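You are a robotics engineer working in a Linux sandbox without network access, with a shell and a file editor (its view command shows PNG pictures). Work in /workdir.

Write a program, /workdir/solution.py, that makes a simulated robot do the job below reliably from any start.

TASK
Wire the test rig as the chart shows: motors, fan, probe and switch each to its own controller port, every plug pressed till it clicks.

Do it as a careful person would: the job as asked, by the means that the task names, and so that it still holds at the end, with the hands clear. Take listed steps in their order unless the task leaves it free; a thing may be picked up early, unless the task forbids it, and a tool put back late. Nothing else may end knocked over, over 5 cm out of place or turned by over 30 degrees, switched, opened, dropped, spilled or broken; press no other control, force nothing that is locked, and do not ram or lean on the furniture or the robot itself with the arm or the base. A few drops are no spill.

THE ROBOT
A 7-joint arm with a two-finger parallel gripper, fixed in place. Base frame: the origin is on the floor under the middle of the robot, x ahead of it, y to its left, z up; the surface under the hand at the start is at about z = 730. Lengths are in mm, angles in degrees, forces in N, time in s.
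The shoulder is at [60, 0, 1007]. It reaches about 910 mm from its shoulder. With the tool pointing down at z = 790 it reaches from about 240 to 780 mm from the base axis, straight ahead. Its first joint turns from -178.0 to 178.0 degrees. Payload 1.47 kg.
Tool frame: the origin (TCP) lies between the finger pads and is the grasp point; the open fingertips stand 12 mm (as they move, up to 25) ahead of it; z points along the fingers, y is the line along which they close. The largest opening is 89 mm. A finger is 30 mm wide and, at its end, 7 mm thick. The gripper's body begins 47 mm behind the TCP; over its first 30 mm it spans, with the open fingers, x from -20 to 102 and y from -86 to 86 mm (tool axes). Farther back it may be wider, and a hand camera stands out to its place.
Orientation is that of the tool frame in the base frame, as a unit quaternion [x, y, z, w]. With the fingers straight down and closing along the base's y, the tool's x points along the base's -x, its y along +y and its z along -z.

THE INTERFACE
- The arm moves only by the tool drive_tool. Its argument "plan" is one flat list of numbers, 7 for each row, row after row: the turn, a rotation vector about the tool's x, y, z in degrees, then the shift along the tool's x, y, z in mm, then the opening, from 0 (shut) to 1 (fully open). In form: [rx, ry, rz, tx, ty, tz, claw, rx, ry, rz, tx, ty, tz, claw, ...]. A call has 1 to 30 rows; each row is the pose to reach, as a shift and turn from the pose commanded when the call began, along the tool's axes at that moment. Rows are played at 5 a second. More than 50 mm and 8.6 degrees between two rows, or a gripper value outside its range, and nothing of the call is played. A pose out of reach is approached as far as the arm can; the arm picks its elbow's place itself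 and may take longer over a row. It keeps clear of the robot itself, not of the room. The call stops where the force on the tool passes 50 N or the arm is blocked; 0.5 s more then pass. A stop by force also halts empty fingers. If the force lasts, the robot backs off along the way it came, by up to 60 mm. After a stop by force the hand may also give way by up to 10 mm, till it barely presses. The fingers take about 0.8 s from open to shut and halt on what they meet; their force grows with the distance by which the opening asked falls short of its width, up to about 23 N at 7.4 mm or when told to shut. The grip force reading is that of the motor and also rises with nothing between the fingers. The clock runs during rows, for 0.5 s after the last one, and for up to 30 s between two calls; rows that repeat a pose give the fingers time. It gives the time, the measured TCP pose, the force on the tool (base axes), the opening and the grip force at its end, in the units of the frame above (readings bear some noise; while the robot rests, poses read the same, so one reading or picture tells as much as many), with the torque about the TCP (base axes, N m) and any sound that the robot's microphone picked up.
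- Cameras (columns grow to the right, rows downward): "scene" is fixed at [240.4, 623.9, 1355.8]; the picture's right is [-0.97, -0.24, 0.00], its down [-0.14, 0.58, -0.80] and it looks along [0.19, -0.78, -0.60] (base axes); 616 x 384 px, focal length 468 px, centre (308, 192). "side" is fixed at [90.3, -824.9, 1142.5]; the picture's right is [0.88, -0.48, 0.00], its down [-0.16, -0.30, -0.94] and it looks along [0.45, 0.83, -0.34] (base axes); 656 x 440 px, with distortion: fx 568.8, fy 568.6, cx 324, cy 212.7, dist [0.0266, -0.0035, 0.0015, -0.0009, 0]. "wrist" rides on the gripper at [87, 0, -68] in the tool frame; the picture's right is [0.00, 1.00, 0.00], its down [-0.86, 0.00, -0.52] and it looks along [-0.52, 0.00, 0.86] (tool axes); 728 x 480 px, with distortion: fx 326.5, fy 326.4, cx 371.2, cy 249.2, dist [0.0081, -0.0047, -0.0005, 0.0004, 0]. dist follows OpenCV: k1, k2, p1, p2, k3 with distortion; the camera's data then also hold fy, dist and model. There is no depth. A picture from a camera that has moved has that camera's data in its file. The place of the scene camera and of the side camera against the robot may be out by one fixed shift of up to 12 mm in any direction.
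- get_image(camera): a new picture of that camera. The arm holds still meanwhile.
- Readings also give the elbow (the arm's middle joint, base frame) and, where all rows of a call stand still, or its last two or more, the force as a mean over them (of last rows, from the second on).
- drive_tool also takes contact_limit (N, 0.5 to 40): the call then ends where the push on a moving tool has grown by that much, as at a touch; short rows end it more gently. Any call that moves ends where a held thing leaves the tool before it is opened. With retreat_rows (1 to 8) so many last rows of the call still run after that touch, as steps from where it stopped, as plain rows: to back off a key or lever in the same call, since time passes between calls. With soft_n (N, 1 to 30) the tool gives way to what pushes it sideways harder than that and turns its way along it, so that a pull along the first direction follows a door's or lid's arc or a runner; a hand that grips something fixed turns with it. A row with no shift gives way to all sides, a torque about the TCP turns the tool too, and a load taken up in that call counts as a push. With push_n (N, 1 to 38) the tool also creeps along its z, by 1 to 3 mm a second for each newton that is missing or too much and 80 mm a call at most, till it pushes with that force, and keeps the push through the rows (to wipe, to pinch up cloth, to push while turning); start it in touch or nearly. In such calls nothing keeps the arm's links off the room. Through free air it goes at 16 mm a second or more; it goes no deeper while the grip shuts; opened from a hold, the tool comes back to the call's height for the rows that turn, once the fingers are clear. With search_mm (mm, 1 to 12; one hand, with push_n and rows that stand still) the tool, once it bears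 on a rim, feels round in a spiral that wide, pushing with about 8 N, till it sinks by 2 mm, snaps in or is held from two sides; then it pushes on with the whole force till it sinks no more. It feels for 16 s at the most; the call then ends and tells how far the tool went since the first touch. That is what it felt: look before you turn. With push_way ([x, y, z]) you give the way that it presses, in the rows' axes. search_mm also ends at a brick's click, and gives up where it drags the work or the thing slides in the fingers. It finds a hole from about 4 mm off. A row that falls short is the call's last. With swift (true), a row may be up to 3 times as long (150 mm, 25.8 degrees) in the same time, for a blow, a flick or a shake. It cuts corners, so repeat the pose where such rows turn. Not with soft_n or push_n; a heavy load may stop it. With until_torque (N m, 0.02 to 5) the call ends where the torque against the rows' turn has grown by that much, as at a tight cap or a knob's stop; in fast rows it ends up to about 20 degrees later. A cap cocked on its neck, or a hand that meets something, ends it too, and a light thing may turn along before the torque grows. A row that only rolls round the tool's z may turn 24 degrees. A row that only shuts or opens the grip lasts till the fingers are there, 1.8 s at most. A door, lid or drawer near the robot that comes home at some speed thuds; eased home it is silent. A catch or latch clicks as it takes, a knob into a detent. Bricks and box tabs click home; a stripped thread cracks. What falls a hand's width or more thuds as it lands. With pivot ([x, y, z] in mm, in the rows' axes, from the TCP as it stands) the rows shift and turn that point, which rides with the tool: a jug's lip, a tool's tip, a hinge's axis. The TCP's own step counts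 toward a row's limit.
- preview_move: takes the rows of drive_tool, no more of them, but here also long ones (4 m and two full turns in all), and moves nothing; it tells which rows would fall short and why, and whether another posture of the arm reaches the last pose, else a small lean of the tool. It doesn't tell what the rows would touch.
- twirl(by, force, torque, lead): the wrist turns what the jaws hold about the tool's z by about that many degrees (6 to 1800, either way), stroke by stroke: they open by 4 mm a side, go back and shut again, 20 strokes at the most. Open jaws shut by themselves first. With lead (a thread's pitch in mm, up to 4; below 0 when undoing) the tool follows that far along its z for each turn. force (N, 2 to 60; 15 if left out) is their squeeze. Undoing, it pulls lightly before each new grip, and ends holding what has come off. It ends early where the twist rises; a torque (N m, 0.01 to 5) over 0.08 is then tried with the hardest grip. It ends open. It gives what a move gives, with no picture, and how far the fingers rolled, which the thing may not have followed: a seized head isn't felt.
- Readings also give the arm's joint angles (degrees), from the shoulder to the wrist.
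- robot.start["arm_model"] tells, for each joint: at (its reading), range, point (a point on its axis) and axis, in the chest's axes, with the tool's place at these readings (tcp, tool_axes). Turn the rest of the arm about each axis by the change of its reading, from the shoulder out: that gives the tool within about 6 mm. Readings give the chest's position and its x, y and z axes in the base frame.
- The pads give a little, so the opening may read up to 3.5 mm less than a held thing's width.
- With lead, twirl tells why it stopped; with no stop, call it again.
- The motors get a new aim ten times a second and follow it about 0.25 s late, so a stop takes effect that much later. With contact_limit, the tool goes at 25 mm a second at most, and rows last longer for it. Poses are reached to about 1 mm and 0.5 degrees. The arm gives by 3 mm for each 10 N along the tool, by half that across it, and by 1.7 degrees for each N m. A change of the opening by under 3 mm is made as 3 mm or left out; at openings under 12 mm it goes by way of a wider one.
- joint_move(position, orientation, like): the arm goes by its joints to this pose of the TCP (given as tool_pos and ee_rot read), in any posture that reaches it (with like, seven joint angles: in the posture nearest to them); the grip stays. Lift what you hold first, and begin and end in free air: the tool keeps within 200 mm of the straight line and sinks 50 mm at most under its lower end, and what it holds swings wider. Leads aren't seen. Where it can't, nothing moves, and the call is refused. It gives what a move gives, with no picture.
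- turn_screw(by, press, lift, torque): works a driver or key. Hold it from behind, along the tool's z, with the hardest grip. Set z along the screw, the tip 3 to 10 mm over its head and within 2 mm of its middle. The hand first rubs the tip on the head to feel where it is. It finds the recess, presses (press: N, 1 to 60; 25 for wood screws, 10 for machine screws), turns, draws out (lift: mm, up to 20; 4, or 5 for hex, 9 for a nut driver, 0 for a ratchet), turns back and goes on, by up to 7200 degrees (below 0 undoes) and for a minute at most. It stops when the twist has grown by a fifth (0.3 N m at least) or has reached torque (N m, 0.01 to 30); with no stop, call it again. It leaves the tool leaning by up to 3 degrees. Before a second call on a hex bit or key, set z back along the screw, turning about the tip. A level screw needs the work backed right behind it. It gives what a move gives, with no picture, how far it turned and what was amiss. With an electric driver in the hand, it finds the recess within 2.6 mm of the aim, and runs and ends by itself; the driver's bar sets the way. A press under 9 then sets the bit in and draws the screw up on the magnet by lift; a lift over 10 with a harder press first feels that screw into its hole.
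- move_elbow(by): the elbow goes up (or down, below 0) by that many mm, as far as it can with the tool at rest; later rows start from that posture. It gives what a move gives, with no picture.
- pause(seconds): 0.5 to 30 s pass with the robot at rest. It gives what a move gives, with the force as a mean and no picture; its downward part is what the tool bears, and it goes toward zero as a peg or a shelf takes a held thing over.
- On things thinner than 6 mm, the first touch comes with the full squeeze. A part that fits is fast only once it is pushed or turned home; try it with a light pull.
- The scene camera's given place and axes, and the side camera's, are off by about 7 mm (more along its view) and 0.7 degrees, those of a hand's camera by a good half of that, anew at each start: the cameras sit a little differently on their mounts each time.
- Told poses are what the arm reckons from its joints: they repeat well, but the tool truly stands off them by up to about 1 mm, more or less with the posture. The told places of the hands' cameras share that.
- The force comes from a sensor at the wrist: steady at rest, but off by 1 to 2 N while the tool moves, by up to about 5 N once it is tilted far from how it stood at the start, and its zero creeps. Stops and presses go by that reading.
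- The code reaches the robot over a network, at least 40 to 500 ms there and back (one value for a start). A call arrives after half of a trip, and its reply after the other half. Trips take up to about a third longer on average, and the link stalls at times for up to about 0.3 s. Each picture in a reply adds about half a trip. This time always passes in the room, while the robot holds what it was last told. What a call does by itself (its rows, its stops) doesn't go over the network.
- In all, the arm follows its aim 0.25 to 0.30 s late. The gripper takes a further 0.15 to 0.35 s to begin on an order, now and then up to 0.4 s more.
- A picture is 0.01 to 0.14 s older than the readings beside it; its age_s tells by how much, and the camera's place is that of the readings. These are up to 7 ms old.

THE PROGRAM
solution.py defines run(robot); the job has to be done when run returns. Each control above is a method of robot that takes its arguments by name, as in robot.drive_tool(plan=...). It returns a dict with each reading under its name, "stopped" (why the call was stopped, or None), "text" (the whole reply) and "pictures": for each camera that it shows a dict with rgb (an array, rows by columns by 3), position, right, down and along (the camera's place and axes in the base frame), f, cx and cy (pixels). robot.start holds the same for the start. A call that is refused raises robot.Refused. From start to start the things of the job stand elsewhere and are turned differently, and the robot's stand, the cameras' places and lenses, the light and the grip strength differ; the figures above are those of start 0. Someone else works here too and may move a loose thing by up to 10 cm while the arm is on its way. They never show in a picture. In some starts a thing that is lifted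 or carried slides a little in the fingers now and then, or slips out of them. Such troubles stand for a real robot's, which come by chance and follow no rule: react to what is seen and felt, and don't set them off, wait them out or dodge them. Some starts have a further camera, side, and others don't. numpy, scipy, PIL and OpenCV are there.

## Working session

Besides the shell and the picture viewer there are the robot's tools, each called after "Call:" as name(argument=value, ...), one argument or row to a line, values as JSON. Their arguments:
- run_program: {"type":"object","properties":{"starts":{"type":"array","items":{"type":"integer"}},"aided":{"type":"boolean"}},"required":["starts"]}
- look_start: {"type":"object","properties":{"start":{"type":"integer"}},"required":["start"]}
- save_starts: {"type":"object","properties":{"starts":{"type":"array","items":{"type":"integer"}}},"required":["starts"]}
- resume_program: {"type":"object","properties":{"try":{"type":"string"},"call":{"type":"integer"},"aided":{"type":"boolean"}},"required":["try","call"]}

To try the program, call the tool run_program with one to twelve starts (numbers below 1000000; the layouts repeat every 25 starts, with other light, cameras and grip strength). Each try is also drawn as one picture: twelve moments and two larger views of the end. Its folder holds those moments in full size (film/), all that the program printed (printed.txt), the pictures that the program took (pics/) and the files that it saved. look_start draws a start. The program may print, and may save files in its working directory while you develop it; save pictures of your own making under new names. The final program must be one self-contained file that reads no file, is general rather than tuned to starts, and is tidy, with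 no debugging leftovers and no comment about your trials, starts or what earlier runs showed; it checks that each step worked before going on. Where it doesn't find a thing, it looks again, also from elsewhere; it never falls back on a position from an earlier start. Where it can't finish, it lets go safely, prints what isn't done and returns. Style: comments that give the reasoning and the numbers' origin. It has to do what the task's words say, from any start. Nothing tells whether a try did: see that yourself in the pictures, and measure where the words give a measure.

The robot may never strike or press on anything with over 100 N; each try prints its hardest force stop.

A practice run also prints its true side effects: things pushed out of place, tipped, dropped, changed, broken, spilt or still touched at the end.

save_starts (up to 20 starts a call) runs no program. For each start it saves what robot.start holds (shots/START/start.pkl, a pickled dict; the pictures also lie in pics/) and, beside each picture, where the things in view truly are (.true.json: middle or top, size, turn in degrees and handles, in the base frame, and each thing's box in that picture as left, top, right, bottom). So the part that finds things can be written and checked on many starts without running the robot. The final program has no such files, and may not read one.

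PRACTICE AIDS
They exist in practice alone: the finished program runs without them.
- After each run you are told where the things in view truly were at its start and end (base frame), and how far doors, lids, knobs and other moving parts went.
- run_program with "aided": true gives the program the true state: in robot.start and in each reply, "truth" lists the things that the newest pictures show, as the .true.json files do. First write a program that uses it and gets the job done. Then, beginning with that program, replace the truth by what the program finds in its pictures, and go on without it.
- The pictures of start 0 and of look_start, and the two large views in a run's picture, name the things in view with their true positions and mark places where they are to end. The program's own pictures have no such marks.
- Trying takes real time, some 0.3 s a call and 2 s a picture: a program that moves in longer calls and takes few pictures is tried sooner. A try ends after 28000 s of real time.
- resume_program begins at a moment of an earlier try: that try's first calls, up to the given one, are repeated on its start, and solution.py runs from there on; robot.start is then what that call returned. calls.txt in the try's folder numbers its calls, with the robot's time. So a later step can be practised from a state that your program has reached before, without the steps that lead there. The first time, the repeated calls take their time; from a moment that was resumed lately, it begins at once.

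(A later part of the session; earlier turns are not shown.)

```bash
cd /workdir && wc -l src/*.py && cat src/p7_job.py
```

```text
   12 src/dev.py
   83 src/p1_base.py
  179 src/p2_arm.py
  261 src/p3_rig.py
  333 src/p4_plug.py
  188 src/p5_room.py
  103 src/p6_insert.py
  633 src/p7_job.py
 1792 total


# ---------------------------------------------------------------- the job

NEUTRAL = vec(0, -20, 0, 125, 0, 55, 0)     # hand high over the bench's front, every joint free

# Rig-frame target, distance, yaw and lean of the views that calibrate the camera:
# two far apart for its turn, three from around for its shift.
CALIBRATION = [((60, 190, 5), 340, 0, 28), ((60, -190, 5), 340, 0, 28), ((40, 0, 25), 270, -80, 5),
               ((40, 0, 25), 270, 80, 5), ((40, 0, 25), 270, 160, -10)]

# Rig-frame target, distance and lean of the views that cover the leads' reach.
OVERVIEW = [((-20, -20, 5), 400, 19), ((100, -230, 5), 390, 32), ((100, 200, 5), 390, 32),
            ((-135, 140, 5), 320, 12), ((-135, -180, 5), 320, 12)]

# For a plug that those do not show: nearer views, row by row.
SEARCH = [((x, y, 5), 330 if x > -100 and abs(y) < 250 else 270, 19)
          for x, way in ((-190, 1), (-60, -1), (90, 1)) for y in (-300, -130, 40, 210)[::way]]


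# Along the row of ports, so that one side of each port is still free. The probe and
# the fan come before the ports in front of them, over which the camera has to hang.
ORDER = ["height probe", "end switch", "cooling fan", "extruder motor", "gantry motor", "bed motor"]
ATTEMPTS = 12       # steps and tries for one plug
PATIENCE = 2900.0   # s; the whole job takes about 2000
NEAR = 60.0         # a move this short leaves the curl in a cable as it is
TAUT = 393.0        # from a socket to the middle of the lead's other plug; 400 pulls with 1 N


def holding(arm):
    """Whether the shut fingers have something between them; a cable reads 2 to 3 mm."""
    return arm.claw == 0 and arm.opening > 1


class Job:
    def __init__(self, robot):
        self.arm = Arm(robot)
        self.kinematics = self.arm.kinematics
        self.rig, self.mount, self.gain = None, np.zeros(6), np.ones(3)
        self.filled = []        # sockets whose plug has clicked
        self.plugs, self.cables, self.room = [], None, None
        self.stale = True       # whether those three need a new look
        self.rest = []          # black plugs that are not of the lead in hand
        self.spots = []         # where the plug in hand has been laid so far
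        self.pops = 0           # pulled-out plugs that have been looked for

    # ------------------------------------------------------------ moving and looking

    def sweep_gap(self, a, b):
        """Least margin of the hand, the elbow and the robot's own foot on the way
        between two postures, unless that at an end is as small."""
        gaps = []
        for t in np.linspace(0, 1, 12):
            p, R, points, _ = self.kinematics.forward(a + (b - a) * t)
            over = headroom(self.rig, p, R) if self.rig else p[2] - BENCH_Z - 180
            gaps.append(min(over, points[3, 2] - BENCH_Z - 200, np.hypot(*p[:2]) - 200))
        return min(gaps) - min(gaps[0], gaps[-1], 0)

    def routes(self, goal):
        """Ways to a posture, the simplest first."""
        def raised(q, by):
            p, R = self.kinematics.forward(q)[:2]
            return (self.kinematics.follow([(p + by * UP, R)], q) or [q])[0]

        yield [goal]
        for by in (120, 220):
            a, b = raised(self.arm.q, by), raised(goal, by)
            # With the upper arm upright, the elbow changes sides without the hand dipping.
            upright = (a + b) / 2 * vec(1, 0, 1, 0, 1, 0, 1) + vec(0, -10, 0, 120, 0, 60, 0)
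            for vias in ([b], [a], [upright], [NEUTRAL], [a, b], [NEUTRAL, b], [a, NEUTRAL], [a, upright, b], [a, NEUTRAL, b]):
                yield vias + [goal]

    def travel(self, goal):
        """The empty hand to a posture, high enough over everything."""
        best = (-np.inf, None)
        for route in self.routes(goal):
            gap = min(self.sweep_gap(a, b) for a, b in zip([self.arm.q] + route, route))
            if gap > best[0]:
                best = (gap, route)
            if gap > -8:
                break
        log("travel", len(best[1]), round(best[0]))  #dev
        for q in best[1]:
            self.arm.swing(q)

    def view(self):
        return View(self.arm.picture(), self.mount, self.gain)

    def look(self, target, distance, yaw=0, lean=19):
        """A view of the target, with another lean if need be; None if out of reach."""
        for change in (0, -12, 12, -24):
            chain = self.kinematics.postures([view_pose(target, distance, yaw, lean + change)], self.arm.q)[0]
            if chain:
                self.travel(chain[0])
                return self.view()
        return None

    def survey(self):
        """Find the rig, and calibrate the hand camera on it."""
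        self.arm.grip(0)
        for x, y, distance in ((560, 0, 400), (480, 120, 430), (480, -120, 430), (660, 0, 400)):
            view = self.look(vec(x, y, BENCH_Z), distance)
            rig = view and find_rig(view)
            if rig is None:
                continue
            rig, _, error = calibrate([view], rig)
            if error < 0.7:
                views = [self.look(rig.world(target), distance, rig.yaw + yaw, lean)
                         for target, distance, yaw, lean in CALIBRATION]
                rig, mount, error = calibrate([view] + [v for v in views if v], rig)
                log("rig", rig.origin, rig.yaw, mount, error)  #dev
                if error < 0.7:
                    self.rig, self.mount, self.gain = rig, mount, white_balance(view, rig)
                    return
        raise Trouble("the rig was not found")

    def overview(self, misses=0):
        """Find the loose plugs. Each time that one was missed, look harder and from other places."""
        rig = self.rig
        self.arm.grip(0)
        aside = 45 * heading(137 * misses) * (misses > 1)
        views = [self.look(rig.world(target) + aside, distance, rig.yaw, lean)
                 for target, distance, lean in (SEARCH if misses else OVERVIEW)]
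        views = [view for view in views if view]
        if self.arm.sounds.count("pop") > self.pops:
            # A black cable can pass for a mouth in one view, but not in two.
            self.filled = [socket for socket in self.filled if sum(mouth_shows(view, rig, socket) for view in views) < 2]
        self.pops = self.arm.sounds.count("pop")
        xs, ys = rig.plan_axes()
        level = BENCH_Z + BODY_HEIGHT + 30 * (misses % 3 == 2)
        self.plugs = find_plugs(views, rig, self.filled, xs[:-110], ys, level, everywhere=misses > 0)
        self.cables, self.room = bench_maps(views, rig)
        self.stale = False
        log("SEEN", misses, "".join(sorted(plug.colour[2] for plug in self.plugs)), len(self.filled))  #dev
        for plug in self.plugs: log("  plug", plug, self.rig.local(plug.middle), plug.views)  #dev

    def inspect(self, plug):
        """The plug as three near views show it; the hand keeps above the cables."""
        self.arm.grip(0)
        yaw, distance = bearing(plug.p) / 2, 250 if self.rig.support(plug.middle) == BENCH_Z else 320
        views = [self.look(plug.middle + plug_axes(yaw) @ aside, distance, yaw) for aside in ((-45, 55, 0), (-45, -55, 0), (35, 0, 0))]
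        xs, ys = (c + np.arange(-130, 130.0) for c in plug.p[:2])
        near = find_plugs([view for view in views if view], self.rig, self.filled, xs, ys, plug.p[2] + BODY_HEIGHT / 2)
        near = [found for found in near if not is_among(found, self.others(plug))]
        self.plugs = self.others(plug) + near
        found = min((found for found in near if found.colour == plug.colour),
                    key=lambda found: np.linalg.norm(found.middle - plug.middle), default=None)
        if found is None:
            raise Trouble(f"the {plug.colour} plug does not show from near")
        log("  INSPECT", found, self.rig.local(found.middle), found.views, "moved", found.middle - plug.middle)  #dev
        return found

    def approach(self, plug, posture, pose, height):
        """Come down to so high over the plug's grasp pose, and return how it lies now:
        someone may have moved it, and the hand may push its cable on the way."""
        arm = self.arm
        arm.grip(GRASP_OPENING)
        self.travel(posture)
        found = refind_plug(self.view(), plug)
        if found is None:
            raise Trouble(f"the {plug.colour} plug is no longer where it was")
        p, R = pose(found)
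        if not arm.move(p + 60 * UP, R, step=20, contact_limit=8) or not arm.move(p + height * UP, R, step=5, contact_limit=8):
            raise Awkward(f"something is in the hand's way over the {plug.colour} plug")
        return refind_plug(self.view(), found) or found

    def others(self, plug):
        return [other for other in self.plugs if not is_among(other, [plug])]

    def boxes(self, plug):
        return obstacles(self.rig, self.filled, self.others(plug))

    # ------------------------------------------------------------ planning

    def carries(self, pick, grip, socket):
        """For each way in which the gripped plug can enter the socket: the camera's
        side, and the poses from over the pick to the seat."""
        for facing in grip.facings():
            seat = grip.seat_pose(self.rig, socket, facing)
            if clearance(self.rig, *seat, obstacles(self.rig, self.filled), grip.width) > -1:
                # To a port the way is free; to a device it leads over the arched leads.
                top = seat[0][2] + 75 if is_port(socket) else BENCH_Z + 240
                yield facing, [*carry_poses(pick, seat, top), seat]

    def route(self, plug, socket):
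        """The posture over the plug from which it can be picked as it lies and brought
        to the socket, or None."""
        grip = Grip(heel_range(socket)[1], plug.on_side)
        pick = pick_pose(self.rig, plug, grip.behind)
        flat = -9 < plug.dip < 20 and lift_of(self.rig, plug) < 5.5 and self.rig.support(plug.middle) <= BENCH_Z + PLATE_TOP
        if not flat or clearance(self.rig, *pick, self.boxes(plug)) < 0:
            return None
        options = [self.kinematics.postures([(pick[0] + 110 * UP, pick[1]), pick, *poses], self.arm.q, key=1)
                   for _, poses in self.carries(pick, grip, socket)]
        chain = min(options, key=lambda option: option[1], default=[None])[0]
        return chain and chain[0]

    def free_spots(self, plug, socket, anchor):
        """Places on bare bench from which the plug can be picked, with its cable trailing
        back: to the anchor, if its other end is plugged in."""
        rig, options = self.rig, []
        behind = rig.world(anchor) if anchor else plug.point(-200, 0, 0)
        empty = [port[1] for _, port, _ in WIRING.values() if port not in self.filled]
        for x, y in np.mgrid[-230:-69:20, -350:276:25].reshape(2, -1).T:
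            p = rig.world((x, y, BODY_HEIGHT / 2))
            reach, way, line = np.hypot(*(p - behind)[:2]), np.linalg.norm(p - plug.p), bearing(p - behind)
            # A place that has been tried is not tried again soon.
            cost = sum(max(0, 3 - np.linalg.norm(p - tried) / 30) for tried in self.spots)
            if way < NEAR and self.spots:
                # Laid out once and still askew, it has a curled cable; it is turned where it lies.
                cost, line = 0.3 * len(self.spots) + way / 60, line + wrap(plug.yaw - bearing(plug.p - behind))
                bends = [(bend, abs(bend) / 60) for bend in range(-80, 81, 20) if bend or way > 30]
            elif way > 30 and ((250 < reach < 345) if anchor else (200 < reach < 450)):
                # The cable keeps the bend that it gets at the port, so it should not lean over empty ones.
                cost += way / 150 if anchor is None else (
                    abs(reach - 315) / 40 + way / 500 + any((port - anchor[1]) * (y - anchor[1]) > 0 for port in empty))
                bends = [(bend, abs(bend) / 25) for bend in range(-45, 46, 15)]
            else:
                continue
            for bend, effort in bends:
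                spot = Plug(plug.colour, p, plug_axes(line + bend))
                # The wrist bends most for a plug that heads toward the robot.
                strain = 1.5 * np.cos(np.radians(spot.yaw - bearing(p))) ** 2
                options.append((cost + effort + self.crowding(spot) + strain, bend, spot))
        options.sort(key=lambda option: option[0])
        # Let go, a plug turns by some 15 degrees, and its cable takes back up to 0.6 of a
        # bend. One on its side may stay so or fall flat.
        rolls = (0, 90) if plug.on_side else (0,)
        for play in (15, 0):
            for _, bend, spot in options[:100]:
                turns = (min(0, -0.6 * bend) - play, max(0, -0.6 * bend) + play) if play else (0,)
                if all(self.route(Plug(None, spot.p, plug_axes(spot.yaw + by, 0, roll)), socket) is not None
                       for roll in rolls[:1 + bool(play)] for by in turns):
                    yield spot

    def crowding(self, spot):
        """0 if there is bare bench for the fingers around a plug that lies so."""
        return max(0, 28 - on_plan(self.room, self.rig, np.array([spot.point(-5, 0, 0), spot.point(-22, 0, 0)])).min()) / 4

    def is_folded(self, plug):
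        return self.rig.local(plug.p)[0] > -100 and twin_of(plug, self.others(plug)) is not None

    def spots_across(self, plug):
        """For a lead that lies folded beside the rig. Plugged in from there, it would swing
        its other end against the rig; drawn across the front, it opens out on free bench."""
        y, side = (-170, -1) if self.rig.local(plug.p)[1] > 0 else (110, 1)
        for yaw in (100, 130, 160):     # the wrist may not turn all the way
            yield from sorted((Plug(plug.colour, self.rig.world((x, y + aside, BODY_HEIGHT / 2)), plug_axes(self.rig.yaw + side * yaw))
                               for x in (-130, -110, -150) for aside in (0, 35, -35)), key=self.crowding)[:4]

    def pinches(self, plug, scatter):
        """The best pinch that leaves the hand room, for the camera at the nose and at the cable."""
        boxes = self.boxes(plug)
        options = pinches(self.rig, plug, boxes, scatter)[:150]
        ways = (options, map(Pinch.flipped, options))
        return [pinch for way in ways for pinch in islice(
            (pinch for pinch in way if clearance(self.rig, pinch.p, pinch.R, boxes, pinch.opening, 1) > -0.5), 1)]

    def lay_poses(self, plug, pinch, spot, anchor):
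        """From over the pinch out to the front of the rig, on to over the spot, as far
        out as the lead reaches, and down."""
        x, y, _ = self.rig.local(pinch.p)
        high = max(pinch.p[2] + 25, BENCH_Z + (120 if x > -70 else 80))
        out, end = self.rig.world((-160 if x > -70 else x, y, 0)), spot.middle + pinch.along * spot.axes[:, 0]
< truncated lines 275-351 >
...om the fingers")
        arm.move(place[0] + 25 * UP, place[1], step=12, contact_limit=6)
        arm.move(place[0] + UP, place[1], step=3, contact_limit=3)
        arm.grip(GRASP_OPENING)
        arm.shift(110 * UP, step=20)
        return spot

    def draw_off(self, plug):
        """No finger fits between the plug and a wall: the shut fingers press on it and draw
        it away. Returns about how it lies then, or None if they cannot get at it."""
        arm, boxes = self.arm, self.boxes(plug)
        top = plug.middle + (BODY_WIDTH if plug.on_side else BODY_HEIGHT) / 2 * UP
        for length, offset, side, flip in product((70, 30), (11, 15), (90, -90), (0, 180)):
            away = heading(plug.yaw + side)
            p, R = from_above(top + offset * away, plug.yaw + side + flip)
            if all(clearance(self.rig, p + way * away, R, boxes, 0, 1.5) > 0 for way in np.linspace(0, length, 6)):
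                chain = self.kinematics.postures([(p + 110 * UP, R), (p, R), (p + length * away, R)], arm.q)[0]
                if chain:
                    log("DRAW", plug, self.rig.local(plug.middle), side, offset, length)  #dev
                    arm.grip(0)
                    self.travel(chain[0])
                    if arm.move(p + 12 * UP, R, step=15, contact_limit=6):
                        arm.move(p - 4 * UP, R, step=2, contact_limit=3)
                        arm.shift(length * away, step=3, push_n=4)
                    self.rise(p[2] + 110)
                    self.plugs = self.others(plug)
                    return plug.moved(length / 2 * away)
        return None

    # ------------------------------------------------------------ plugging in

    def roll_flat(self, plug, p, R):
        """Its cable holds the plug on an edge, and level fingers would jam on its diagonal.
        They take it rolled, roll it onto its face and stay loosely around it."""
        arm = self.arm
        level, rolled = (pick_pose(self.rig, plug, 0, roll) for roll in (0, np.clip(0.6 * plug.tipped, -16, 16)))
        low = p + rolled[0] - level[0]
        arm.grip(NARROW_OPENING)
        arm.move(low + 6 * UP, rolled[1], step=5, contact_limit=6)
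        arm.move(low - 4 * UP, rolled[1], step=1.5, contact_limit=3)
        arm.shift(HEEL_GAP * UP)
        arm.grip(0)
        log("  ROLL %.0f early %.1f open %.1f" % (plug.tipped, arm.p[2] - low[2], arm.opening))  #dev
        arm.move(p + 5 * UP, R, step=2, hold=1)
        arm.grip(max(arm.opening, 11) + 1.5)

    def pick(self, plug, socket, posture):
        """Grip the plug so that it can go into the socket."""
        arm, (least, best, most) = self.arm, heel_range(socket)
        plug = self.approach(plug, posture, lambda found: pick_pose(self.rig, found, best), 18)
        p, R = pick_pose(self.rig, plug, best)
        high = lift_of(self.rig, plug) if lift_of(self.rig, plug) > 1.5 and abs(plug.dip) > 6 else 0
        # The pads jam on a plug that is rolled by 18 to 52 degrees.
        jams = abs(plug.tipped) > (34 if plug.on_side else 14)
        for _ in range(5):
            if jams:
                self.roll_flat(plug, p, R)
            if arm.p[2] > p[2] + 8:
                arm.move(p + 6 * UP, R, step=5, contact_limit=6)
            arm.move(p - 4 * UP, R, step=1.5, contact_limit=3)
            ground = arm.p[2]
            if ground > p[2] + 1.5:
                raise Awkward(f"something lies under the fingers beside the {plug.colour} plug")
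            arm.shift((HEEL_GAP + high) * UP)
            arm.grip(0)
            # A plug that its cable tilts is gripped higher and then bedded flat on the ground.
            free = arm.force[2]
            for _ in range(4):
                if high and arm.p[2] > ground + HEEL_GAP and arm.force[2] < free + 6:
                    arm.shift(-1.5 * UP, hold=1)
            on_side = arm.opening < (BODY_WIDTH + BODY_HEIGHT) / 2
            grip = Grip(best, on_side, max(HEEL_GAP, arm.p[2] - ground) if high else HEEL_GAP)
            log("  grip early %.1f high %.1f gap %.1f open %.1f" % (ground - p[2], high, grip.gap, arm.opening))  #dev
            if abs(arm.opening - grip.width) < 0.8:
                grip = grip.measured(self.view(), 12)
                if grip is None:
                    raise Awkward(f"the {plug.colour} plug does not show between the fingers")
                if least < grip.behind < most:
                    return grip
                p = vec(*arm.p[:2], p[2]) + (grip.behind - best) * heading(plug.yaw)
            elif BODY_HEIGHT < arm.opening < 18.5 and not jams:
                jams = True
            else:
                raise Awkward(f"the fingers did not shut on the {plug.colour} plug's sides")
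            arm.grip(NARROW_OPENING)
            arm.move(p + 2 * UP, R, step=4, hold=1)
        raise Awkward(f"got no good grip on the {plug.colour} plug")

    def insert(self, grip, socket, facing):
        """Hover over the socket and take the seat's place from one picture of it and
        the plug, so that the arm's and the camera's errors cancel. True if the plug clicked."""
        arm = self.arm
        p, R = grip.seat_pose(self.rig, socket, facing)
        arm.move(p + 45 * UP, R, step=12, contact_limit=8)
        arm.move(p + (NOSE_LENGTH + 7) * UP, R, step=5, contact_limit=8)
        view = self.view()
        grip = grip.measured(view, 6) or grip
        if arm.p[2] > p[2] + NOSE_LENGTH + 15 or grip.behind < heel_range(socket)[0] - 1.5:
            return False        # the way is blocked, or the plug has slid back between the fingers
        p, R = grip.seat_pose(self.rig, socket, facing)
        return Insertion(arm, p + rig_offset(view, self.rig), R).run()

    def plug_in(self, plug, socket, posture):
        arm = self.arm
        grip = self.pick(plug, socket, posture)
        pick, ways = (arm.p, arm.R), []
        for facing, poses in self.carries(pick, grip, socket):
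            chain = self.kinematics.follow(poses[1:], arm.q)
            if chain:
                ways.append((self.kinematics.strain(np.array(chain)).max() + abs(chain[-1] - arm.q).max() / 200, facing, poses))
        if not ways:
            raise Awkward(f"the {plug.colour} plug cannot reach its socket in this grip")
        _, facing, poses = min(ways)
        arm.shift(45 * UP, step=12)
        arm.pass_through(poses[1:])
        if arm.opening < 8:
            raise Trouble(f"the {plug.colour} plug slipped from the fingers")
        if not self.insert(grip, socket, facing):
            self.rise(poses[-2][0][2])
            if arm.opening > 8:
                arm.pass_through([*poses[-2::-1], pick])
                arm.move(pick[0] + UP, pick[1], step=5, contact_limit=4)
            raise Awkward(f"the {plug.colour} plug did not go in")
        log("SEATED", socket, facing)  #dev
        self.filled.append(socket)
        self.stale = True
        arm.grip(grip.width + 10)
        self.rise(BENCH_Z + 250)

    def rise(self, height):
        """Up out of the cables, gently: a plug pulls out at 10 N. Where the hand has
        hooked one, it slips out from under it, first away from the camera's side."""
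        arm = self.arm
        away = bearing(-arm.R[:, 0])
        for k in range(8):
            if arm.p[2] > height - 5 or arm.move(vec(*arm.p[:2], height), step=10, contact_limit=5):
                return
            log("HOOKED", arm.p, arm.force)  #dev
            arm.shift(-5 * UP)
            arm.shift(30 * heading(away + (0, 90, -90, -90, 90, 180, 180, 0)[k]), step=10, contact_limit=5)

    def let_go(self):
        """Set down whatever the fingers hold, and get clear."""
        arm = self.arm
        if holding(arm):
            gap = clearance(self.rig, arm.p, arm.R, obstacles(self.rig, self.filled), arm.opening)
            if gap > 8:
                arm.shift((4 - gap) * UP, step=10, contact_limit=3)
        if arm.claw == 0:
            arm.grip(arm.opening + 9)
        self.rise(BENCH_Z + (250 if self.rig.local(arm.p)[0] > -60 else 130))

    # ------------------------------------------------------------ lead by lead

    def drawback(self, plug, partners, socket):
        """For the choice of the end that goes first. The other end comes to rest about
        280 mm from the port; from nearer it is pushed about, and may roll or climb the rig."""
        if self.is_folded(plug):
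            return abs(self.rig.local(plug.p)[1]) / 30      # the inner plug draws the lead open
        reaches = [np.hypot(*(other.p - self.rig.world(socket))[:2]) for other in partners if other is not plug]
        return (self.route(plug, socket) is None) + sum(max((270 - reach) / 50, (reach - 330) / 150, 0) for reach in reaches)

    def advance(self, plug, socket, anchor, failures):
        """Plug it in if it lies well, else move it. Returns about how it lies then, if that is known."""
        if anchor is None and self.is_folded(plug):
            self.lay_out(plug, self.spots_across(plug), None, failures)
            self.stale, self.spots = True, []
            return None
        posture = None if failures else self.route(plug, socket)
        if posture is None:
            return self.lay_out(plug, self.free_spots(plug, socket, anchor), anchor, failures)
        log("PICK", plug, self.rig.local(plug.middle), socket)  #dev
        self.plug_in(plug, socket, posture)
        return None

    def connect(self, socket, choose, anchor):
        """Put one of the plugs that choose offers into the socket. anchor is the socket
        that holds the lead's other end, or None."""
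        plug, tried, misses, self.spots = None, [], 0, []

        def failures(plug):
            """How often it has been handled and still lies as it did."""
            return sum(np.linalg.norm(plug.p - was.p) < 15 and abs(wrap(plug.yaw - was.yaw)) < 20 for was in tried)

        for _ in range(ATTEMPTS):
            if socket in self.filled or self.arm.time > PATIENCE:
                break
            try:
                if plug is None:
                    if self.stale:
                        self.overview(misses)
                    plugs = choose(misses)
                    if not plugs:
                        raise Trouble("a plug was not seen")
                    plug = min(plugs, key=lambda plug: 2 * failures(plug) + (
                        len(plugs) > 1 and self.drawback(plug, [] if anchor else plugs, socket)))
                plug = self.inspect(plug)
                moved = self.advance(plug, socket, anchor, failures(plug))
                tried.append(plug)
                plug = moved
            except Trouble as trouble:
                log("TROUBLE", trouble)  #dev
                tried += [plug] if plug else []
                # An awkward plug is still about where it was; after anything else, look afresh.
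                if not isinstance(trouble, Awkward) or failures(plug) > 3:
                    misses += plug is None or failures(plug) > 1
                    plug, self.stale = None, True
                self.let_go()
        if socket not in self.filled:
            raise Trouble("a plug could not be brought home")

    def loose(self, colour):
        return [plug for plug in self.plugs if plug.colour == colour]

    def ends_in(self, name):
        return sum(socket in self.filled for socket in WIRING[name][1:])

    def black_leads(self):
        """The pairs of loose black plugs that share a cable, and the plugs left over."""
        pairs, odd = [], self.loose("black")
        for partner in (lambda plug: trace(plug, odd, self.cables, self.rig)[0], lambda plug: twin_of(plug, odd)):
            for plug in list(odd):
                other = plug in odd and partner(plug)
                if other:
                    pairs.append([plug, other])
                    odd = [left for left in odd if left not in (plug, other)]
        return pairs, odd

    def on_rig(self, plugs):
        return any(self.rig.support(plug.middle) > BENCH_Z for plug in plugs)

    def wire(self, name):
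        colour, port, socket = WIRING[name]
        # Leads of this colour, besides this one, that lie loose.
        alike = sum(WIRING[other][0] == colour and not self.ends_in(other) for other in WIRING if other != name)

        def first_end(misses):
            plugs = self.loose(colour)
            if alike:
                pairs, odd = self.black_leads()
                pairs += [odd] if odd and len(pairs) == alike else []
                # The leads in front go before the coiled ones beside the rig, which need the room.
                plugs = min(pairs, default=[], key=lambda pair: (
                    not self.on_rig(pair), self.rig.local(pair[0].p)[0] > -80, self.rig.local(pair[0].p)[1]))
            self.rest = [plug for plug in self.loose(colour) if plug not in plugs]
            return plugs

        def second_end(misses):
            """The plugs of the other black leads are those that have not moved, or that pair up."""
            plugs = [plug for plug in self.loose(colour) if not (alike and is_among(plug, self.rest))]
            if len(self.loose(colour)) - len(plugs) < 2 * alike:
                pairs, odd = self.black_leads()
                plugs = [plug for plug in plugs if plug in odd and (len(pairs) == alike or misses)]
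            return plugs

        if not self.ends_in(name):
            self.connect(port, first_end, None)
        anchor, free = (port, socket) if port in self.filled else (socket, port)
        self.connect(free, second_end, anchor)

    def work(self):
        """Wire lead after lead, and give each that fails a second turn."""
        turns = dict.fromkeys(ORDER, 0)
        while True:
            if self.stale:
                self.overview(misses=int(self.arm.sounds.count("pop") > self.pops))
            # With two black leads half wired, their loose ends could not be told apart.
            begun = [WIRING[name][0] for name in ORDER if self.ends_in(name) == 1]
            due = [name for name in ORDER if turns[name] < 2 and self.ends_in(name) == (WIRING[name][0] in begun)]
            if not due or self.arm.time > PATIENCE:
                return
            # A lead that has been dragged onto the rig is in the others' way.
            name = min(due, key=lambda name: (turns[name], -self.ends_in(name), not self.on_rig(self.loose(WIRING[name][0]))))
            turns[name] += 1
            log("WIRE", name, round(self.arm.time))  #dev
            try:
                self.wire(name)
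            except Trouble as trouble:
                print(f"{name}: {trouble}.")


def run(robot):
    job = Job(robot)
    try:
        job.survey()
        job.work()
        job.travel(NEUTRAL)
    except Trouble as trouble:
        print(f"Stopped: {trouble}.")
    for name in ORDER:
        if job.ends_in(name) < 2:
            print(f"Not wired: {name}.")
    print(len(job.filled), "".join(s[0] for s in job.arm.sounds), "loose", len(job.plugs))  #dev
```

```bash
cd /workdir && cat tmp/t52.py && cat src/p4_plug.py
```

```text
from cases import *
def one(s):
    run,last=(21,11) if s>12 else (14,len(glob.glob(f'/workdir/runs/014_start{s}/v*.pkl')))
    rig,m,g=cal(run,s) if s>12 else calib(run,s)
    V=[View(shot(run,s,q),m,g) for q in range(last-4 if s>12 else 1,last+1)]; xs,ys=rig.plan_axes()
    P=find_plugs(V,rig,[],xs[:-110],ys,740,False); C,room=bench_maps(V,rig); out=[]; T={}
    for c in COLOURS:
        L=[p for p in P if p.colour==c and (c!='black' or not twin_of(p,P))]
        o,t=trace(L[0],L,C,rig) if L else (None,None); T[c]=t
        if t is None: out.append(c[:3]+'?'); continue
        pts=np.linspace(t[:-1],t[1:],4,endpoint=False); sh={k:on_plan(v,rig,pts) for k,v in C.items()}
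        out.append(c[:3]+'%d'%(t[:,0].mean()-rig.origin[0])+''.join(' <%s%.1f'%(k[:3],v) for k in COLOURS for v in [np.maximum(0,sh[k]-sh[c]).sum()] if v>0.2))
    best=np.zeros((len(xs),len(ys),3),np.float32); W=np.zeros((len(xs),len(ys)))-1
    for v in V:
        pl,seen=v.plan(v.rgb,xs,ys,732); w=seen*1e5/(1+np.hypot(*(np.meshgrid(xs-v.position[0],ys-v.position[1],indexing='ij'))))-(~seen)
        best[w>W]=pl[w>W]; W=np.maximum(W,w)
    im=np.ascontiguousarray(best.clip(0,255).astype(np.uint8)[70:290,180:810][::-1,::-1]); cv2.putText(im,str(s),(5,20),0,.7,(255,0,255),2)
    pickle.dump((np.r_[rig.origin,rig.yaw],[(p.colour,p.p,p.axes) for p in P],{k:v.astype(np.float16) for k,v in C.items()},room.astype(np.float16),im),open(f'first_{s}.pkl','wb'))
    return s,len(P),' | '.join(out)
if __name__=='__main__':
    with Pool(2) as P:
        for r in P.map(one,range(1,25),1): print(*r)
    mont([pickle.load(open(f'first_{s}.pkl','rb'))[-1] for s in range(1,13)],'a.png',cols=2,scale=1.25)


# ---------------------------------------------------------------- the plugs

BAND_EDGES = ((-9.5, 1), (-13.5, -1))       # along the plug frame's x, and the way to the white

# Spots on and around a plug's upper face: x and y in the plug frame. They keep
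# near the middle line, since the band of a rolled plug looks slanted.
SPOTS = {
    "front": [(-6, -2), (-6, 2), (-3, -2.5), (-3, 2.5), (0, 0), (3, 0)],
    "band": [(-11.5, -1.5), (-11.5, 1.5)],
    "back": [(-15, -2), (-15, 2)],
    "left": [(-6, 12), (-2, 12), (4, 11)],
    "right": [(-6, -12), (-2, -12), (4, -11)],
    "ahead": [(12, -2), (12, 2)],
    "cable": [(x, y) for x in (-21, -25, -29) for y in (-2, 0, 2)],
    "flanks": [(x, y) for y in (-7, 7) for x in (-25, -29)],
}
SPOT_POINTS = np.array([(x, y, -5.0 * (part in ("cable", "flanks"))) for part in SPOTS for x, y in SPOTS[part]])
PARTS = dict(zip(SPOTS, np.split(np.arange(len(SPOT_POINTS)), np.cumsum([len(spots) for spots in SPOTS.values()]))))


def likeness(samples):
    """How much the lightness at the SPOT_POINTS (first index) looks like a plug, 0 to 1:
    an even white head that stands out all round, a dark band, white, a cable."""
    light = {part: samples[index] for part, index in PARTS.items()}
    front, band = light["front"].min(0), light["band"].max(0)
    cable = light["cable"].reshape(3, 3, -1).min(1).max(0)
    terms = [(front - band) / 0.35,
             (light["back"].mean(0) - band + 0.08) / 0.22,
             (light["flanks"].reshape(2, 2, -1).mean(1).max(0) - cable) / 0.3,
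             (front - light["front"].max(0) + 0.5) / 0.25]
    terms += [(front - light[side].mean(0) + 0.08) / 0.28 for side in ("left", "right", "ahead")]
    terms = np.clip(terms, 0.02, 1)
    return np.sqrt(terms[:4].prod(0) * terms[4:].mean(0) * np.sqrt(terms[4:].min(0)))


class Plug:
    """A plug's colour, shoulder point and axes."""

    def __init__(self, colour, p, axes):
        self.colour, self.p, self.axes, self.score = colour, p, axes, 0.0
        self.yaw = bearing(axes[:, 0])
        self.dip = -np.degrees(np.arcsin(axes[2, 0]))
        self.middle = self.point(-BODY_LENGTH / 2, 0, 0)
        # Past the diagonal of its section, shutting fingers roll it onto its narrow side.
        self.on_side = abs(axes[2, 1]) * BODY_WIDTH > abs(axes[2, 2]) * BODY_HEIGHT
        # Its roll from the face that it then lies on.
        self.tipped = wrap(2 * (bearing(axes[2, :0:-1]) - 90 * self.on_side)) / 2

    def point(self, *local):
        return self.p + self.axes @ vec(*local)

    def moved(self, shift, turned=(0, 0, 0)):
        """Shifted and turned in the base frame."""
        return Plug(self.colour, self.p + shift, turn(turned) @ self.axes)

    def slid(self, along):
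        return self.moved(along * self.axes[:, 0])

    def __repr__(self):  #dev
        roll = (np.degrees(np.arctan2(self.axes[2, 1], self.axes[2, 2])) + 90) % 180 - 90  #dev
        return f"<{self.colour} {self.middle} y{self.yaw:.0f} d{self.dip:.0f} r{roll:.0f} s{self.score:.2f}>"  #dev


def is_among(plug, others):
    return any(np.linalg.norm(plug.middle - other.middle) < 10 for other in others)


def likeness_at(view, tops, axes):
    """Likeness of plugs whose upper faces end at tops, and whether the view shows them."""
    pixels = view.project((SPOT_POINTS @ axes.T)[:, None] + tops)
    seen = view.clear(pixels[np.r_[PARTS["front"], PARTS["band"], PARTS["cable"]]], 1).all(0)
    return likeness(sample(view.light, pixels)), seen


COLOURS = ("black", "red", "blue", "yellow")


def tints(rgb):
    """How red, blue and yellow these colours are, 0 to 1. Each tint begins just beyond the wood's."""
    r, g, b = np.moveaxis(np.log(rgb), -1, 0)
    return np.clip([(r - g - 0.25) / 0.25, (b - r - 0.1) / 0.25, (g - b - 0.4) / 0.3], 0, 1)


def colour_of(views, plug):
    """By the votes of short lines across the band and the cable. Blur pales a colour,
    so each line counts with its strongest tint; black is dark without any."""
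    votes, steps = np.zeros(4), np.linspace(-1, 1, 5)[:, None]
    for view in views:
        toward = unit((view.position - plug.p) @ plug.axes * vec(0, 1, 1))
        face, aside = toward / max(abs(toward[1:]) / vec(BODY_WIDTH, BODY_HEIGHT) * 2), np.cross((1, 0, 0), toward)
        lines = [face + (-5, 0, 0) + 3 * steps * aside]     # the head, for its white
        lines += 2 * [face + y * aside + (steps - 11.5) * (1, 0, 0) for y in (-3, 0, 3)]
        lines += [vec(x, 0, 0) + 3 * steps * aside for x in (-20, -22, -24, -26)]
        rgb = sample(view.rgb, view.project(plug.p + np.array(lines) @ plug.axes.T)) + 5
        rgb = rgb[1:] / np.median(rgb[0], 0)
        tint, dark = tints(rgb).max(2), np.clip((-np.log(rgb.max(2)) - 0.4) / 0.5, 0, 1).max(1)
        votes += np.r_[dark @ (1 - tint.max(0)), tint.sum(1)]
    return COLOURS[votes.argmax()]


def spot_plugs(view, xs, ys, z):
    """Likely plugs on a plan of the level z with 1 mm cells: likeness, top, yaw.
    One that tilts away from the camera looks shorter."""
    (top, seen), (low, _) = (view.plan(view.light, xs, ys, level) for level in (z, z - BODY_HEIGHT / 2))
    top, low = (cv2.GaussianBlur(plan, (0, 0), 0.5) for plan in (top, low))
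    both = np.r_[top.ravel(), low.ravel()]
    seen[:32] = seen[-32:] = seen[:, :32] = seen[:, -32:] = False
    # Only white cells, lighter than the bench and with no colour, are worth the test.
    brightest = view.plan(view.rgb, xs, ys, z)[0].max(2)
    light = cv2.erode(top, np.ones((3, 3))) > np.minimum(cv2.blur(top, (61, 61)), np.median(top[seen]) + 0.3) + 0.08
    cells = np.flatnonzero(seen & light & (top > np.median(top[seen])) & (top > np.log(brightest + 20) - 0.3))
    best, best_yaw = np.zeros(top.size, np.float32), np.zeros(top.size)
    for length, yaw in product((1, 0.75), range(0, 360, 10)):
        x, y, below = np.round(SPOT_POINTS * (length, 1, 1) @ plug_axes(yaw).T).astype(int).T
        steps = x * len(ys) + y + top.size * (below < 0)
        score = likeness(both[steps[:, None] + cells]) * (0.6 + 0.4 * length)
        better = score > best[cells]
        best[cells[better]], best_yaw[cells[better]] = score[better], yaw
    best = cv2.GaussianBlur(best.reshape(top.shape), (0, 0), 0.7)
    peaks = np.argwhere((best > 0.3) & (best == cv2.dilate(best, np.ones((11, 11)))))
    return [(best[i, j], vec(xs[i], ys[j], z), best_yaw[i * len(ys) + j]) for i, j in peaks]


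def plug_edges(plug):
    """Points on the edges of the one or two faces that are turned up, the ways to their
    lighter sides, and their faces' normals. Other faces, in shade, match the wood."""
    body, nose = vec(0, BODY_WIDTH, BODY_HEIGHT) / 2, vec(0, NOSE_WIDTH[plug.colour], 6) / 2
    ahead, up, rows = vec(1, 0, 0), unit(plug.axes[2] * (0, 1, 1) + 1e-6), []
    for face in (vec(0, 0, 1), vec(0, 1, 0), vec(0, 0, -1), vec(0, -1, 0)):
        if up @ face < 0.3:
            continue
        across = np.cross(face, ahead)
        marks = [(x, t, body, way * ahead) for x, way in BAND_EDGES for t in np.linspace(-0.7, 0.7, 6)]
        marks += [(-BODY_LENGTH, t, body, ahead) for t in (-0.7, -0.5, 0.5, 0.7)]
        marks += [(NOSE_LENGTH, t, nose, -ahead) for t in np.linspace(-0.6, 0.6, 4)]
        for side in (-1, 1):
            if side * up @ across < 0.3:
                marks += [(x, side, body, -side * across) for x in np.linspace(-8, -1.5, 6)]
                marks += [(x, side, nose, -side * across) for x in np.linspace(2.5, 5.5, 3)]
        rows += [(x * ahead + (face + t * across) * size, lighter, face) for x, t, size, lighter in marks]
    return np.array(rows).swapaxes(0, 1)


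def fit_plug(views, plug, spread):
    """Fit the plug's edges to the views. spread: how far it may be off ahead, aside and up,
    and in roll, dip and yaw. Its score becomes the share of edge points that are met."""
    level, x = plug_axes(plug.yaw), np.zeros(6)

    def posed(x):
        return plug.moved(level @ x[:3], level @ x[3:])

    for reach, slide in ((2, 2.5), (1.5, 0), (1.2, 0)):
        now = posed(x)
        points, lighter, faces = plug_edges(now)
        found, visible = [], 0
        for view in views:
            toward = view.position - now.p
            facing = faces @ now.axes.T @ unit(toward) > 0.25
            P, across, normals = now.p + points[facing] @ now.axes.T, lighter[facing] @ now.axes.T, faces[facing] @ now.axes.T
            index, uv, normal = view.edges(P, across, normals, reach, int(slide * view.f[0] / np.linalg.norm(toward)))
            found.append((view, points[facing][index], uv, normal))
            visible += view.clear(view.project(P), 4).sum()

        def errors(x):
            at = posed(x)
            return np.concatenate([((view.project(at.p + local @ at.axes.T) - uv) * normal).sum(1)
                                   for view, local, uv, normal in found] + [x / spread])

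        x = robust_fit(errors, x, 0.5, 3)
    fitted = posed(x)
    fitted.score = (abs(errors(x)[:-6]) < 0.7).sum() / max(visible, 20)
    return fitted


def fit_rolled(views, middle, yaw, dip, spread):
    """The best fit over all rolls: a twisted cable leaves a plug lying on any edge."""
    best, colour = None, colour_of(views, Plug(None, middle, plug_axes(yaw, dip)).slid(BODY_LENGTH / 2))
    for roll in (0, 90, 30, -30, 60, -60):
        plug = fit_plug(views, Plug(colour, middle, plug_axes(yaw, dip, roll)).slid(BODY_LENGTH / 2), spread)
        if best is None or plug.score > best.score + 0.03:
            best = plug
        if best.score > 0.9 or (roll == 90 and best.score < 0.45):
            break
    best.colour = colour_of(views, best)
    return best


def place_plug(views, view, top, yaw, rig):
    """The plug that one view shows at top, with its height and dip from the other views;
    None if they do not bear it out. If no other shows it, it lies on what is under it."""
    ray = unit(top - view.position)
    tops = top + np.outer(BENCH_Z + np.arange(8.5, 110, 1.5) - top[2], ray / ray[2])
    afloat = np.minimum(0.03 * abs(tops[:, 2] - BODY_HEIGHT - rig.support(tops)), 0.3)
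    options = []
    for slope in (0, 0.4, -0.4, 0.9, 1.8):
        # All these directions look the same in the first view.
        nose = unit(heading(yaw) + slope * ray)
        axes = plug_axes(bearing(nose), -np.degrees(np.arcsin(nose[2])))
        scores, seen = np.array([likeness_at(other, tops, axes) for other in views]).swapaxes(0, 1)
        merit = gaussian_filter((np.maximum(scores - 0.3, -0.15) * seen).sum(0), 1) - afloat - 0.15 * (slope != 0)
        k = merit.argmax()
        showing = [other for other, ok in zip(views, seen[:, k] * (scores[:, k] > 0.15)) if ok]
        if merit[k] > 0.2 and len(showing) > (slope != 0):
            options.append((merit[k], Plug(None, tops[k] - axes[:, 2] * BODY_HEIGHT / 2, axes), showing))
    if not options:
        return None
    _, guess, showing = max(options, key=lambda option: option[0])
    spread = vec(6, 6, 6, 40, 40, 40) if len(showing) > 1 else vec(6, 6, 1, 30, 4, 40)
    plug = fit_rolled(showing, guess.middle, guess.yaw, guess.dip, spread)
    plug.views = len(showing)  #dev
    # On the rig, much looks like a plug from one side. On the bare bench little else does,
    # and a cable may hide part of it.
    if rig.support(plug.middle) == BENCH_Z and not among_devices(rig, plug.middle):
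        return plug if plug.score > (0.5 if len(showing) > 2 else 0.7) else None
    return plug if len(showing) > 1 and plug.score > 0.7 + 0.1 * among_devices(rig, plug.middle) else None


def among_devices(rig, p):
    x, y, _ = rig.local(p)
    return x > 66 and abs(y) < 175


def find_plugs(views, rig, filled, xs, ys, z, everywhere=True):
    """The loose plugs that show on this part of the plan of the level z."""
    spots = [(*spot, view) for view in views for spot in spot_plugs(view, xs, ys, z)
             if everywhere or not among_devices(rig, spot[1])]
    standing = [Plug(None, rig.world(socket), plug_axes(0, 90)) for socket in filled]
    plugs = []
    for _, top, yaw, view in sorted(spots, key=lambda spot: among_devices(rig, spot[1]) - spot[0])[:12 * len(views) + 30]:
        ray = unit(top - view.position)
        if all(np.linalg.norm(np.cross(ray, plug.p + 5 * UP - top)) > 9 for plug in plugs):
            plug = place_plug(views, view, top, yaw, rig)
            if plug and not is_among(plug, plugs + standing):
                plugs.append(plug)
    return plugs


def refind_plug(view, plug):
    """The plug in one close view, at the height it is known to have; None if it is gone."""
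    xs, ys = (c + np.arange(-65, 65.0) for c in plug.p[:2])
    spots = [spot for spot in spot_plugs(view, xs, ys, plug.p[2] + BODY_HEIGHT / 2)
             if abs(wrap(spot[2] - plug.yaw)) < 45 and np.linalg.norm(spot[1] - plug.p) < 30]
    spots.sort(key=lambda spot: np.linalg.norm(spot[1] - plug.p) / spot[0])
    guesses = [Plug(None, top - BODY_HEIGHT / 2 * UP, plug_axes(yaw, plug.dip)) for _, top, yaw in spots[:3]]
    for guess in guesses + [plug]:
        found = fit_rolled([view], guess.middle, guess.yaw, plug.dip, vec(6, 6, 0.3, 30, 3, 40))
        log("  refind", found, (found.middle - plug.middle) @ plug_axes(plug.yaw))  #dev
        # A cable across it can falsify the colour of a plug that has not moved at all.
        unmoved = np.linalg.norm(found.middle - plug.middle) < 4 and abs(wrap(found.yaw - plug.yaw)) < 15
        if found.score > 0.4 if unmoved else found.colour == plug.colour and found.score > 0.55:
            return Plug(plug.colour, found.p, found.axes)
    return None


def band_place(view, face, nose, side, reach):
    """How far along the nose from face, a point on a held plug's near face, its shoulder
    is; None if no plug shows. In the hand's shade only the band stays distinct."""
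    step = 0.1
    along = np.arange(-BODY_LENGTH - reach, reach, step) + 0.5
    points = face + along[:, None, None] * nose + np.linspace(-3.5, 3.5, 8)[:, None] * side
    profile = np.median(sample(view.light, view.project(points)), 1)
    body = along[:int((BODY_LENGTH - 2) / step)] + reach
    pattern = gaussian_filter(1.0 - ((body > BAND_EDGES[1][0]) & (body < BAND_EDGES[0][0])), 0.5 / step)
    windows = np.lib.stride_tricks.sliding_window_view(profile, len(body))
    windows = windows - windows.mean(1, keepdims=True)
    # Correlation; the added grain keeps a blank stretch from matching.
    match = windows @ unit(pattern - pattern.mean()) / np.sqrt((windows ** 2 + 0.03 ** 2).sum(1))
    log("   band", round(match.argmax() * step - reach, 1), round(match.max(), 2))  #dev
    return match.argmax() * step - reach if match.max() > 0.7 else None


# ---------------------------------------------------------------- the cables

def bench_maps(views, rig):
    """Plans of the bench: for each colour, how much a cell looks like such a cable; and
    each cell's distance from anything that is not bare, seen wood."""
    cables, odd, count = 0, 0, 0
    for view in views:
        plan, seen = view.plan(view.rgb, *rig.plan_axes(), BENCH_Z + 2)
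        # Coloured cables are bright in one channel at least; black ones in none.
        ridge = cv2.morphologyEx(np.log(plan.max(2) + 20), cv2.MORPH_BLACKHAT, np.ones((9, 9)))
        light = cv2.GaussianBlur(np.log(plan.min(2) + 20), (0, 0), 1)
        marked = abs(light - cv2.blur(light, (21, 21))) > 0.2
        wood = cv2.blur(plan[..., 0] - 1.15 * plan[..., 2], (5, 5)) > 0
        cables = cables + seen * np.vstack([[np.minimum(ridge / 0.5, 1)], tints(plan + 10)])
        odd, count = odd + seen * (marked | ~wood), count + seen
    bare = (count > 0) & (odd < 0.5 * count)
    return (dict(zip(COLOURS, np.where(count > 0, cables / np.maximum(count, 1), 0.6))),
            cv2.distanceTransform(bare.astype(np.uint8), cv2.DIST_L2, 3))


def on_plan(plan, rig, points):
    xs, ys = rig.plan_axes()
    return map_coordinates(plan, [points[..., 0] - xs[0], points[..., 1] - ys[0]], order=1)


def trace(plug, others, cables, rig):
    """The plug at the other end of a lead that lies flat, and the track to it; None twice if there
    is none. A beam of gently bending tracks follows the cable for the lead's length."""
    step, bends = 4.0, vec(-18, -9, -3, 0, 3, 9, 18)
    tracks, way, score = plug.point(-22, 0, 0)[None, None, :2], vec(plug.yaw + 180), vec(0)
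    best = (0.62, None, None)       # least mean likeness along a true track
    for k in range(1, int((LEAD_LENGTH + 15) / step)):
        way = (way[:, None] + bends).ravel()
        at = np.repeat(tracks[:, -1], len(bends), 0) + step * np.c_[np.cos(np.radians(way)), np.sin(np.radians(way))]
        score = (score[:, None] - (bends / 35) ** 2).ravel() + on_plan(cables[plug.colour], rig, at)
        order = np.argsort(-score)
        cells = np.round(at[order] / 2) @ (1e6, 1e3) + np.round(way[order] % 360 / 12)
        kept = order[np.sort(np.unique(cells, return_index=True)[1])[:500]]
        at, way, score = at[kept], way[kept], score[kept]
        tracks = np.hstack([tracks[kept // len(bends)], at[:, None]])
        for other in others if k * step > LEAD_LENGTH - 50 else []:
            arrived = (np.linalg.norm(at - other.point(-24, 0, 0)[:2], axis=1) < 5) & (abs(wrap(way - other.yaw)) < 45)
            if other is not plug and arrived.any() and score[arrived.argmax()] / k > best[0]:
                best = (score[arrived.argmax()] / k, other, tracks[arrived.argmax()])
    log("   trace", plug, best[:2])  #dev
    return best[1:]


def lying_over(track, colour, cables, rig):
    """The colours of the cables that lie across a lead: there it shows theirs, not its own."""
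    points = np.linspace(track[:-1], track[1:], 4, endpoint=False)
    shown = {other: on_plan(plan, rig, points) for other, plan in cables.items()}
    log("   over", colour, {o: round(np.maximum(0, shown[o] - shown[colour]).sum(), 1) for o in COLOURS})  #dev
    return [other for other in COLOURS if np.maximum(0, shown[other] - shown[colour]).sum() > 1.5]


def twin_of(plug, others):
    """A lead that is folded in two has its plugs side by side, about 45 mm apart."""
    return next((other for other in others if other is not plug and other.colour == plug.colour
                 and np.linalg.norm(other.p - plug.p) < 65 and abs(wrap(other.yaw - plug.yaw)) < 20), None)
```

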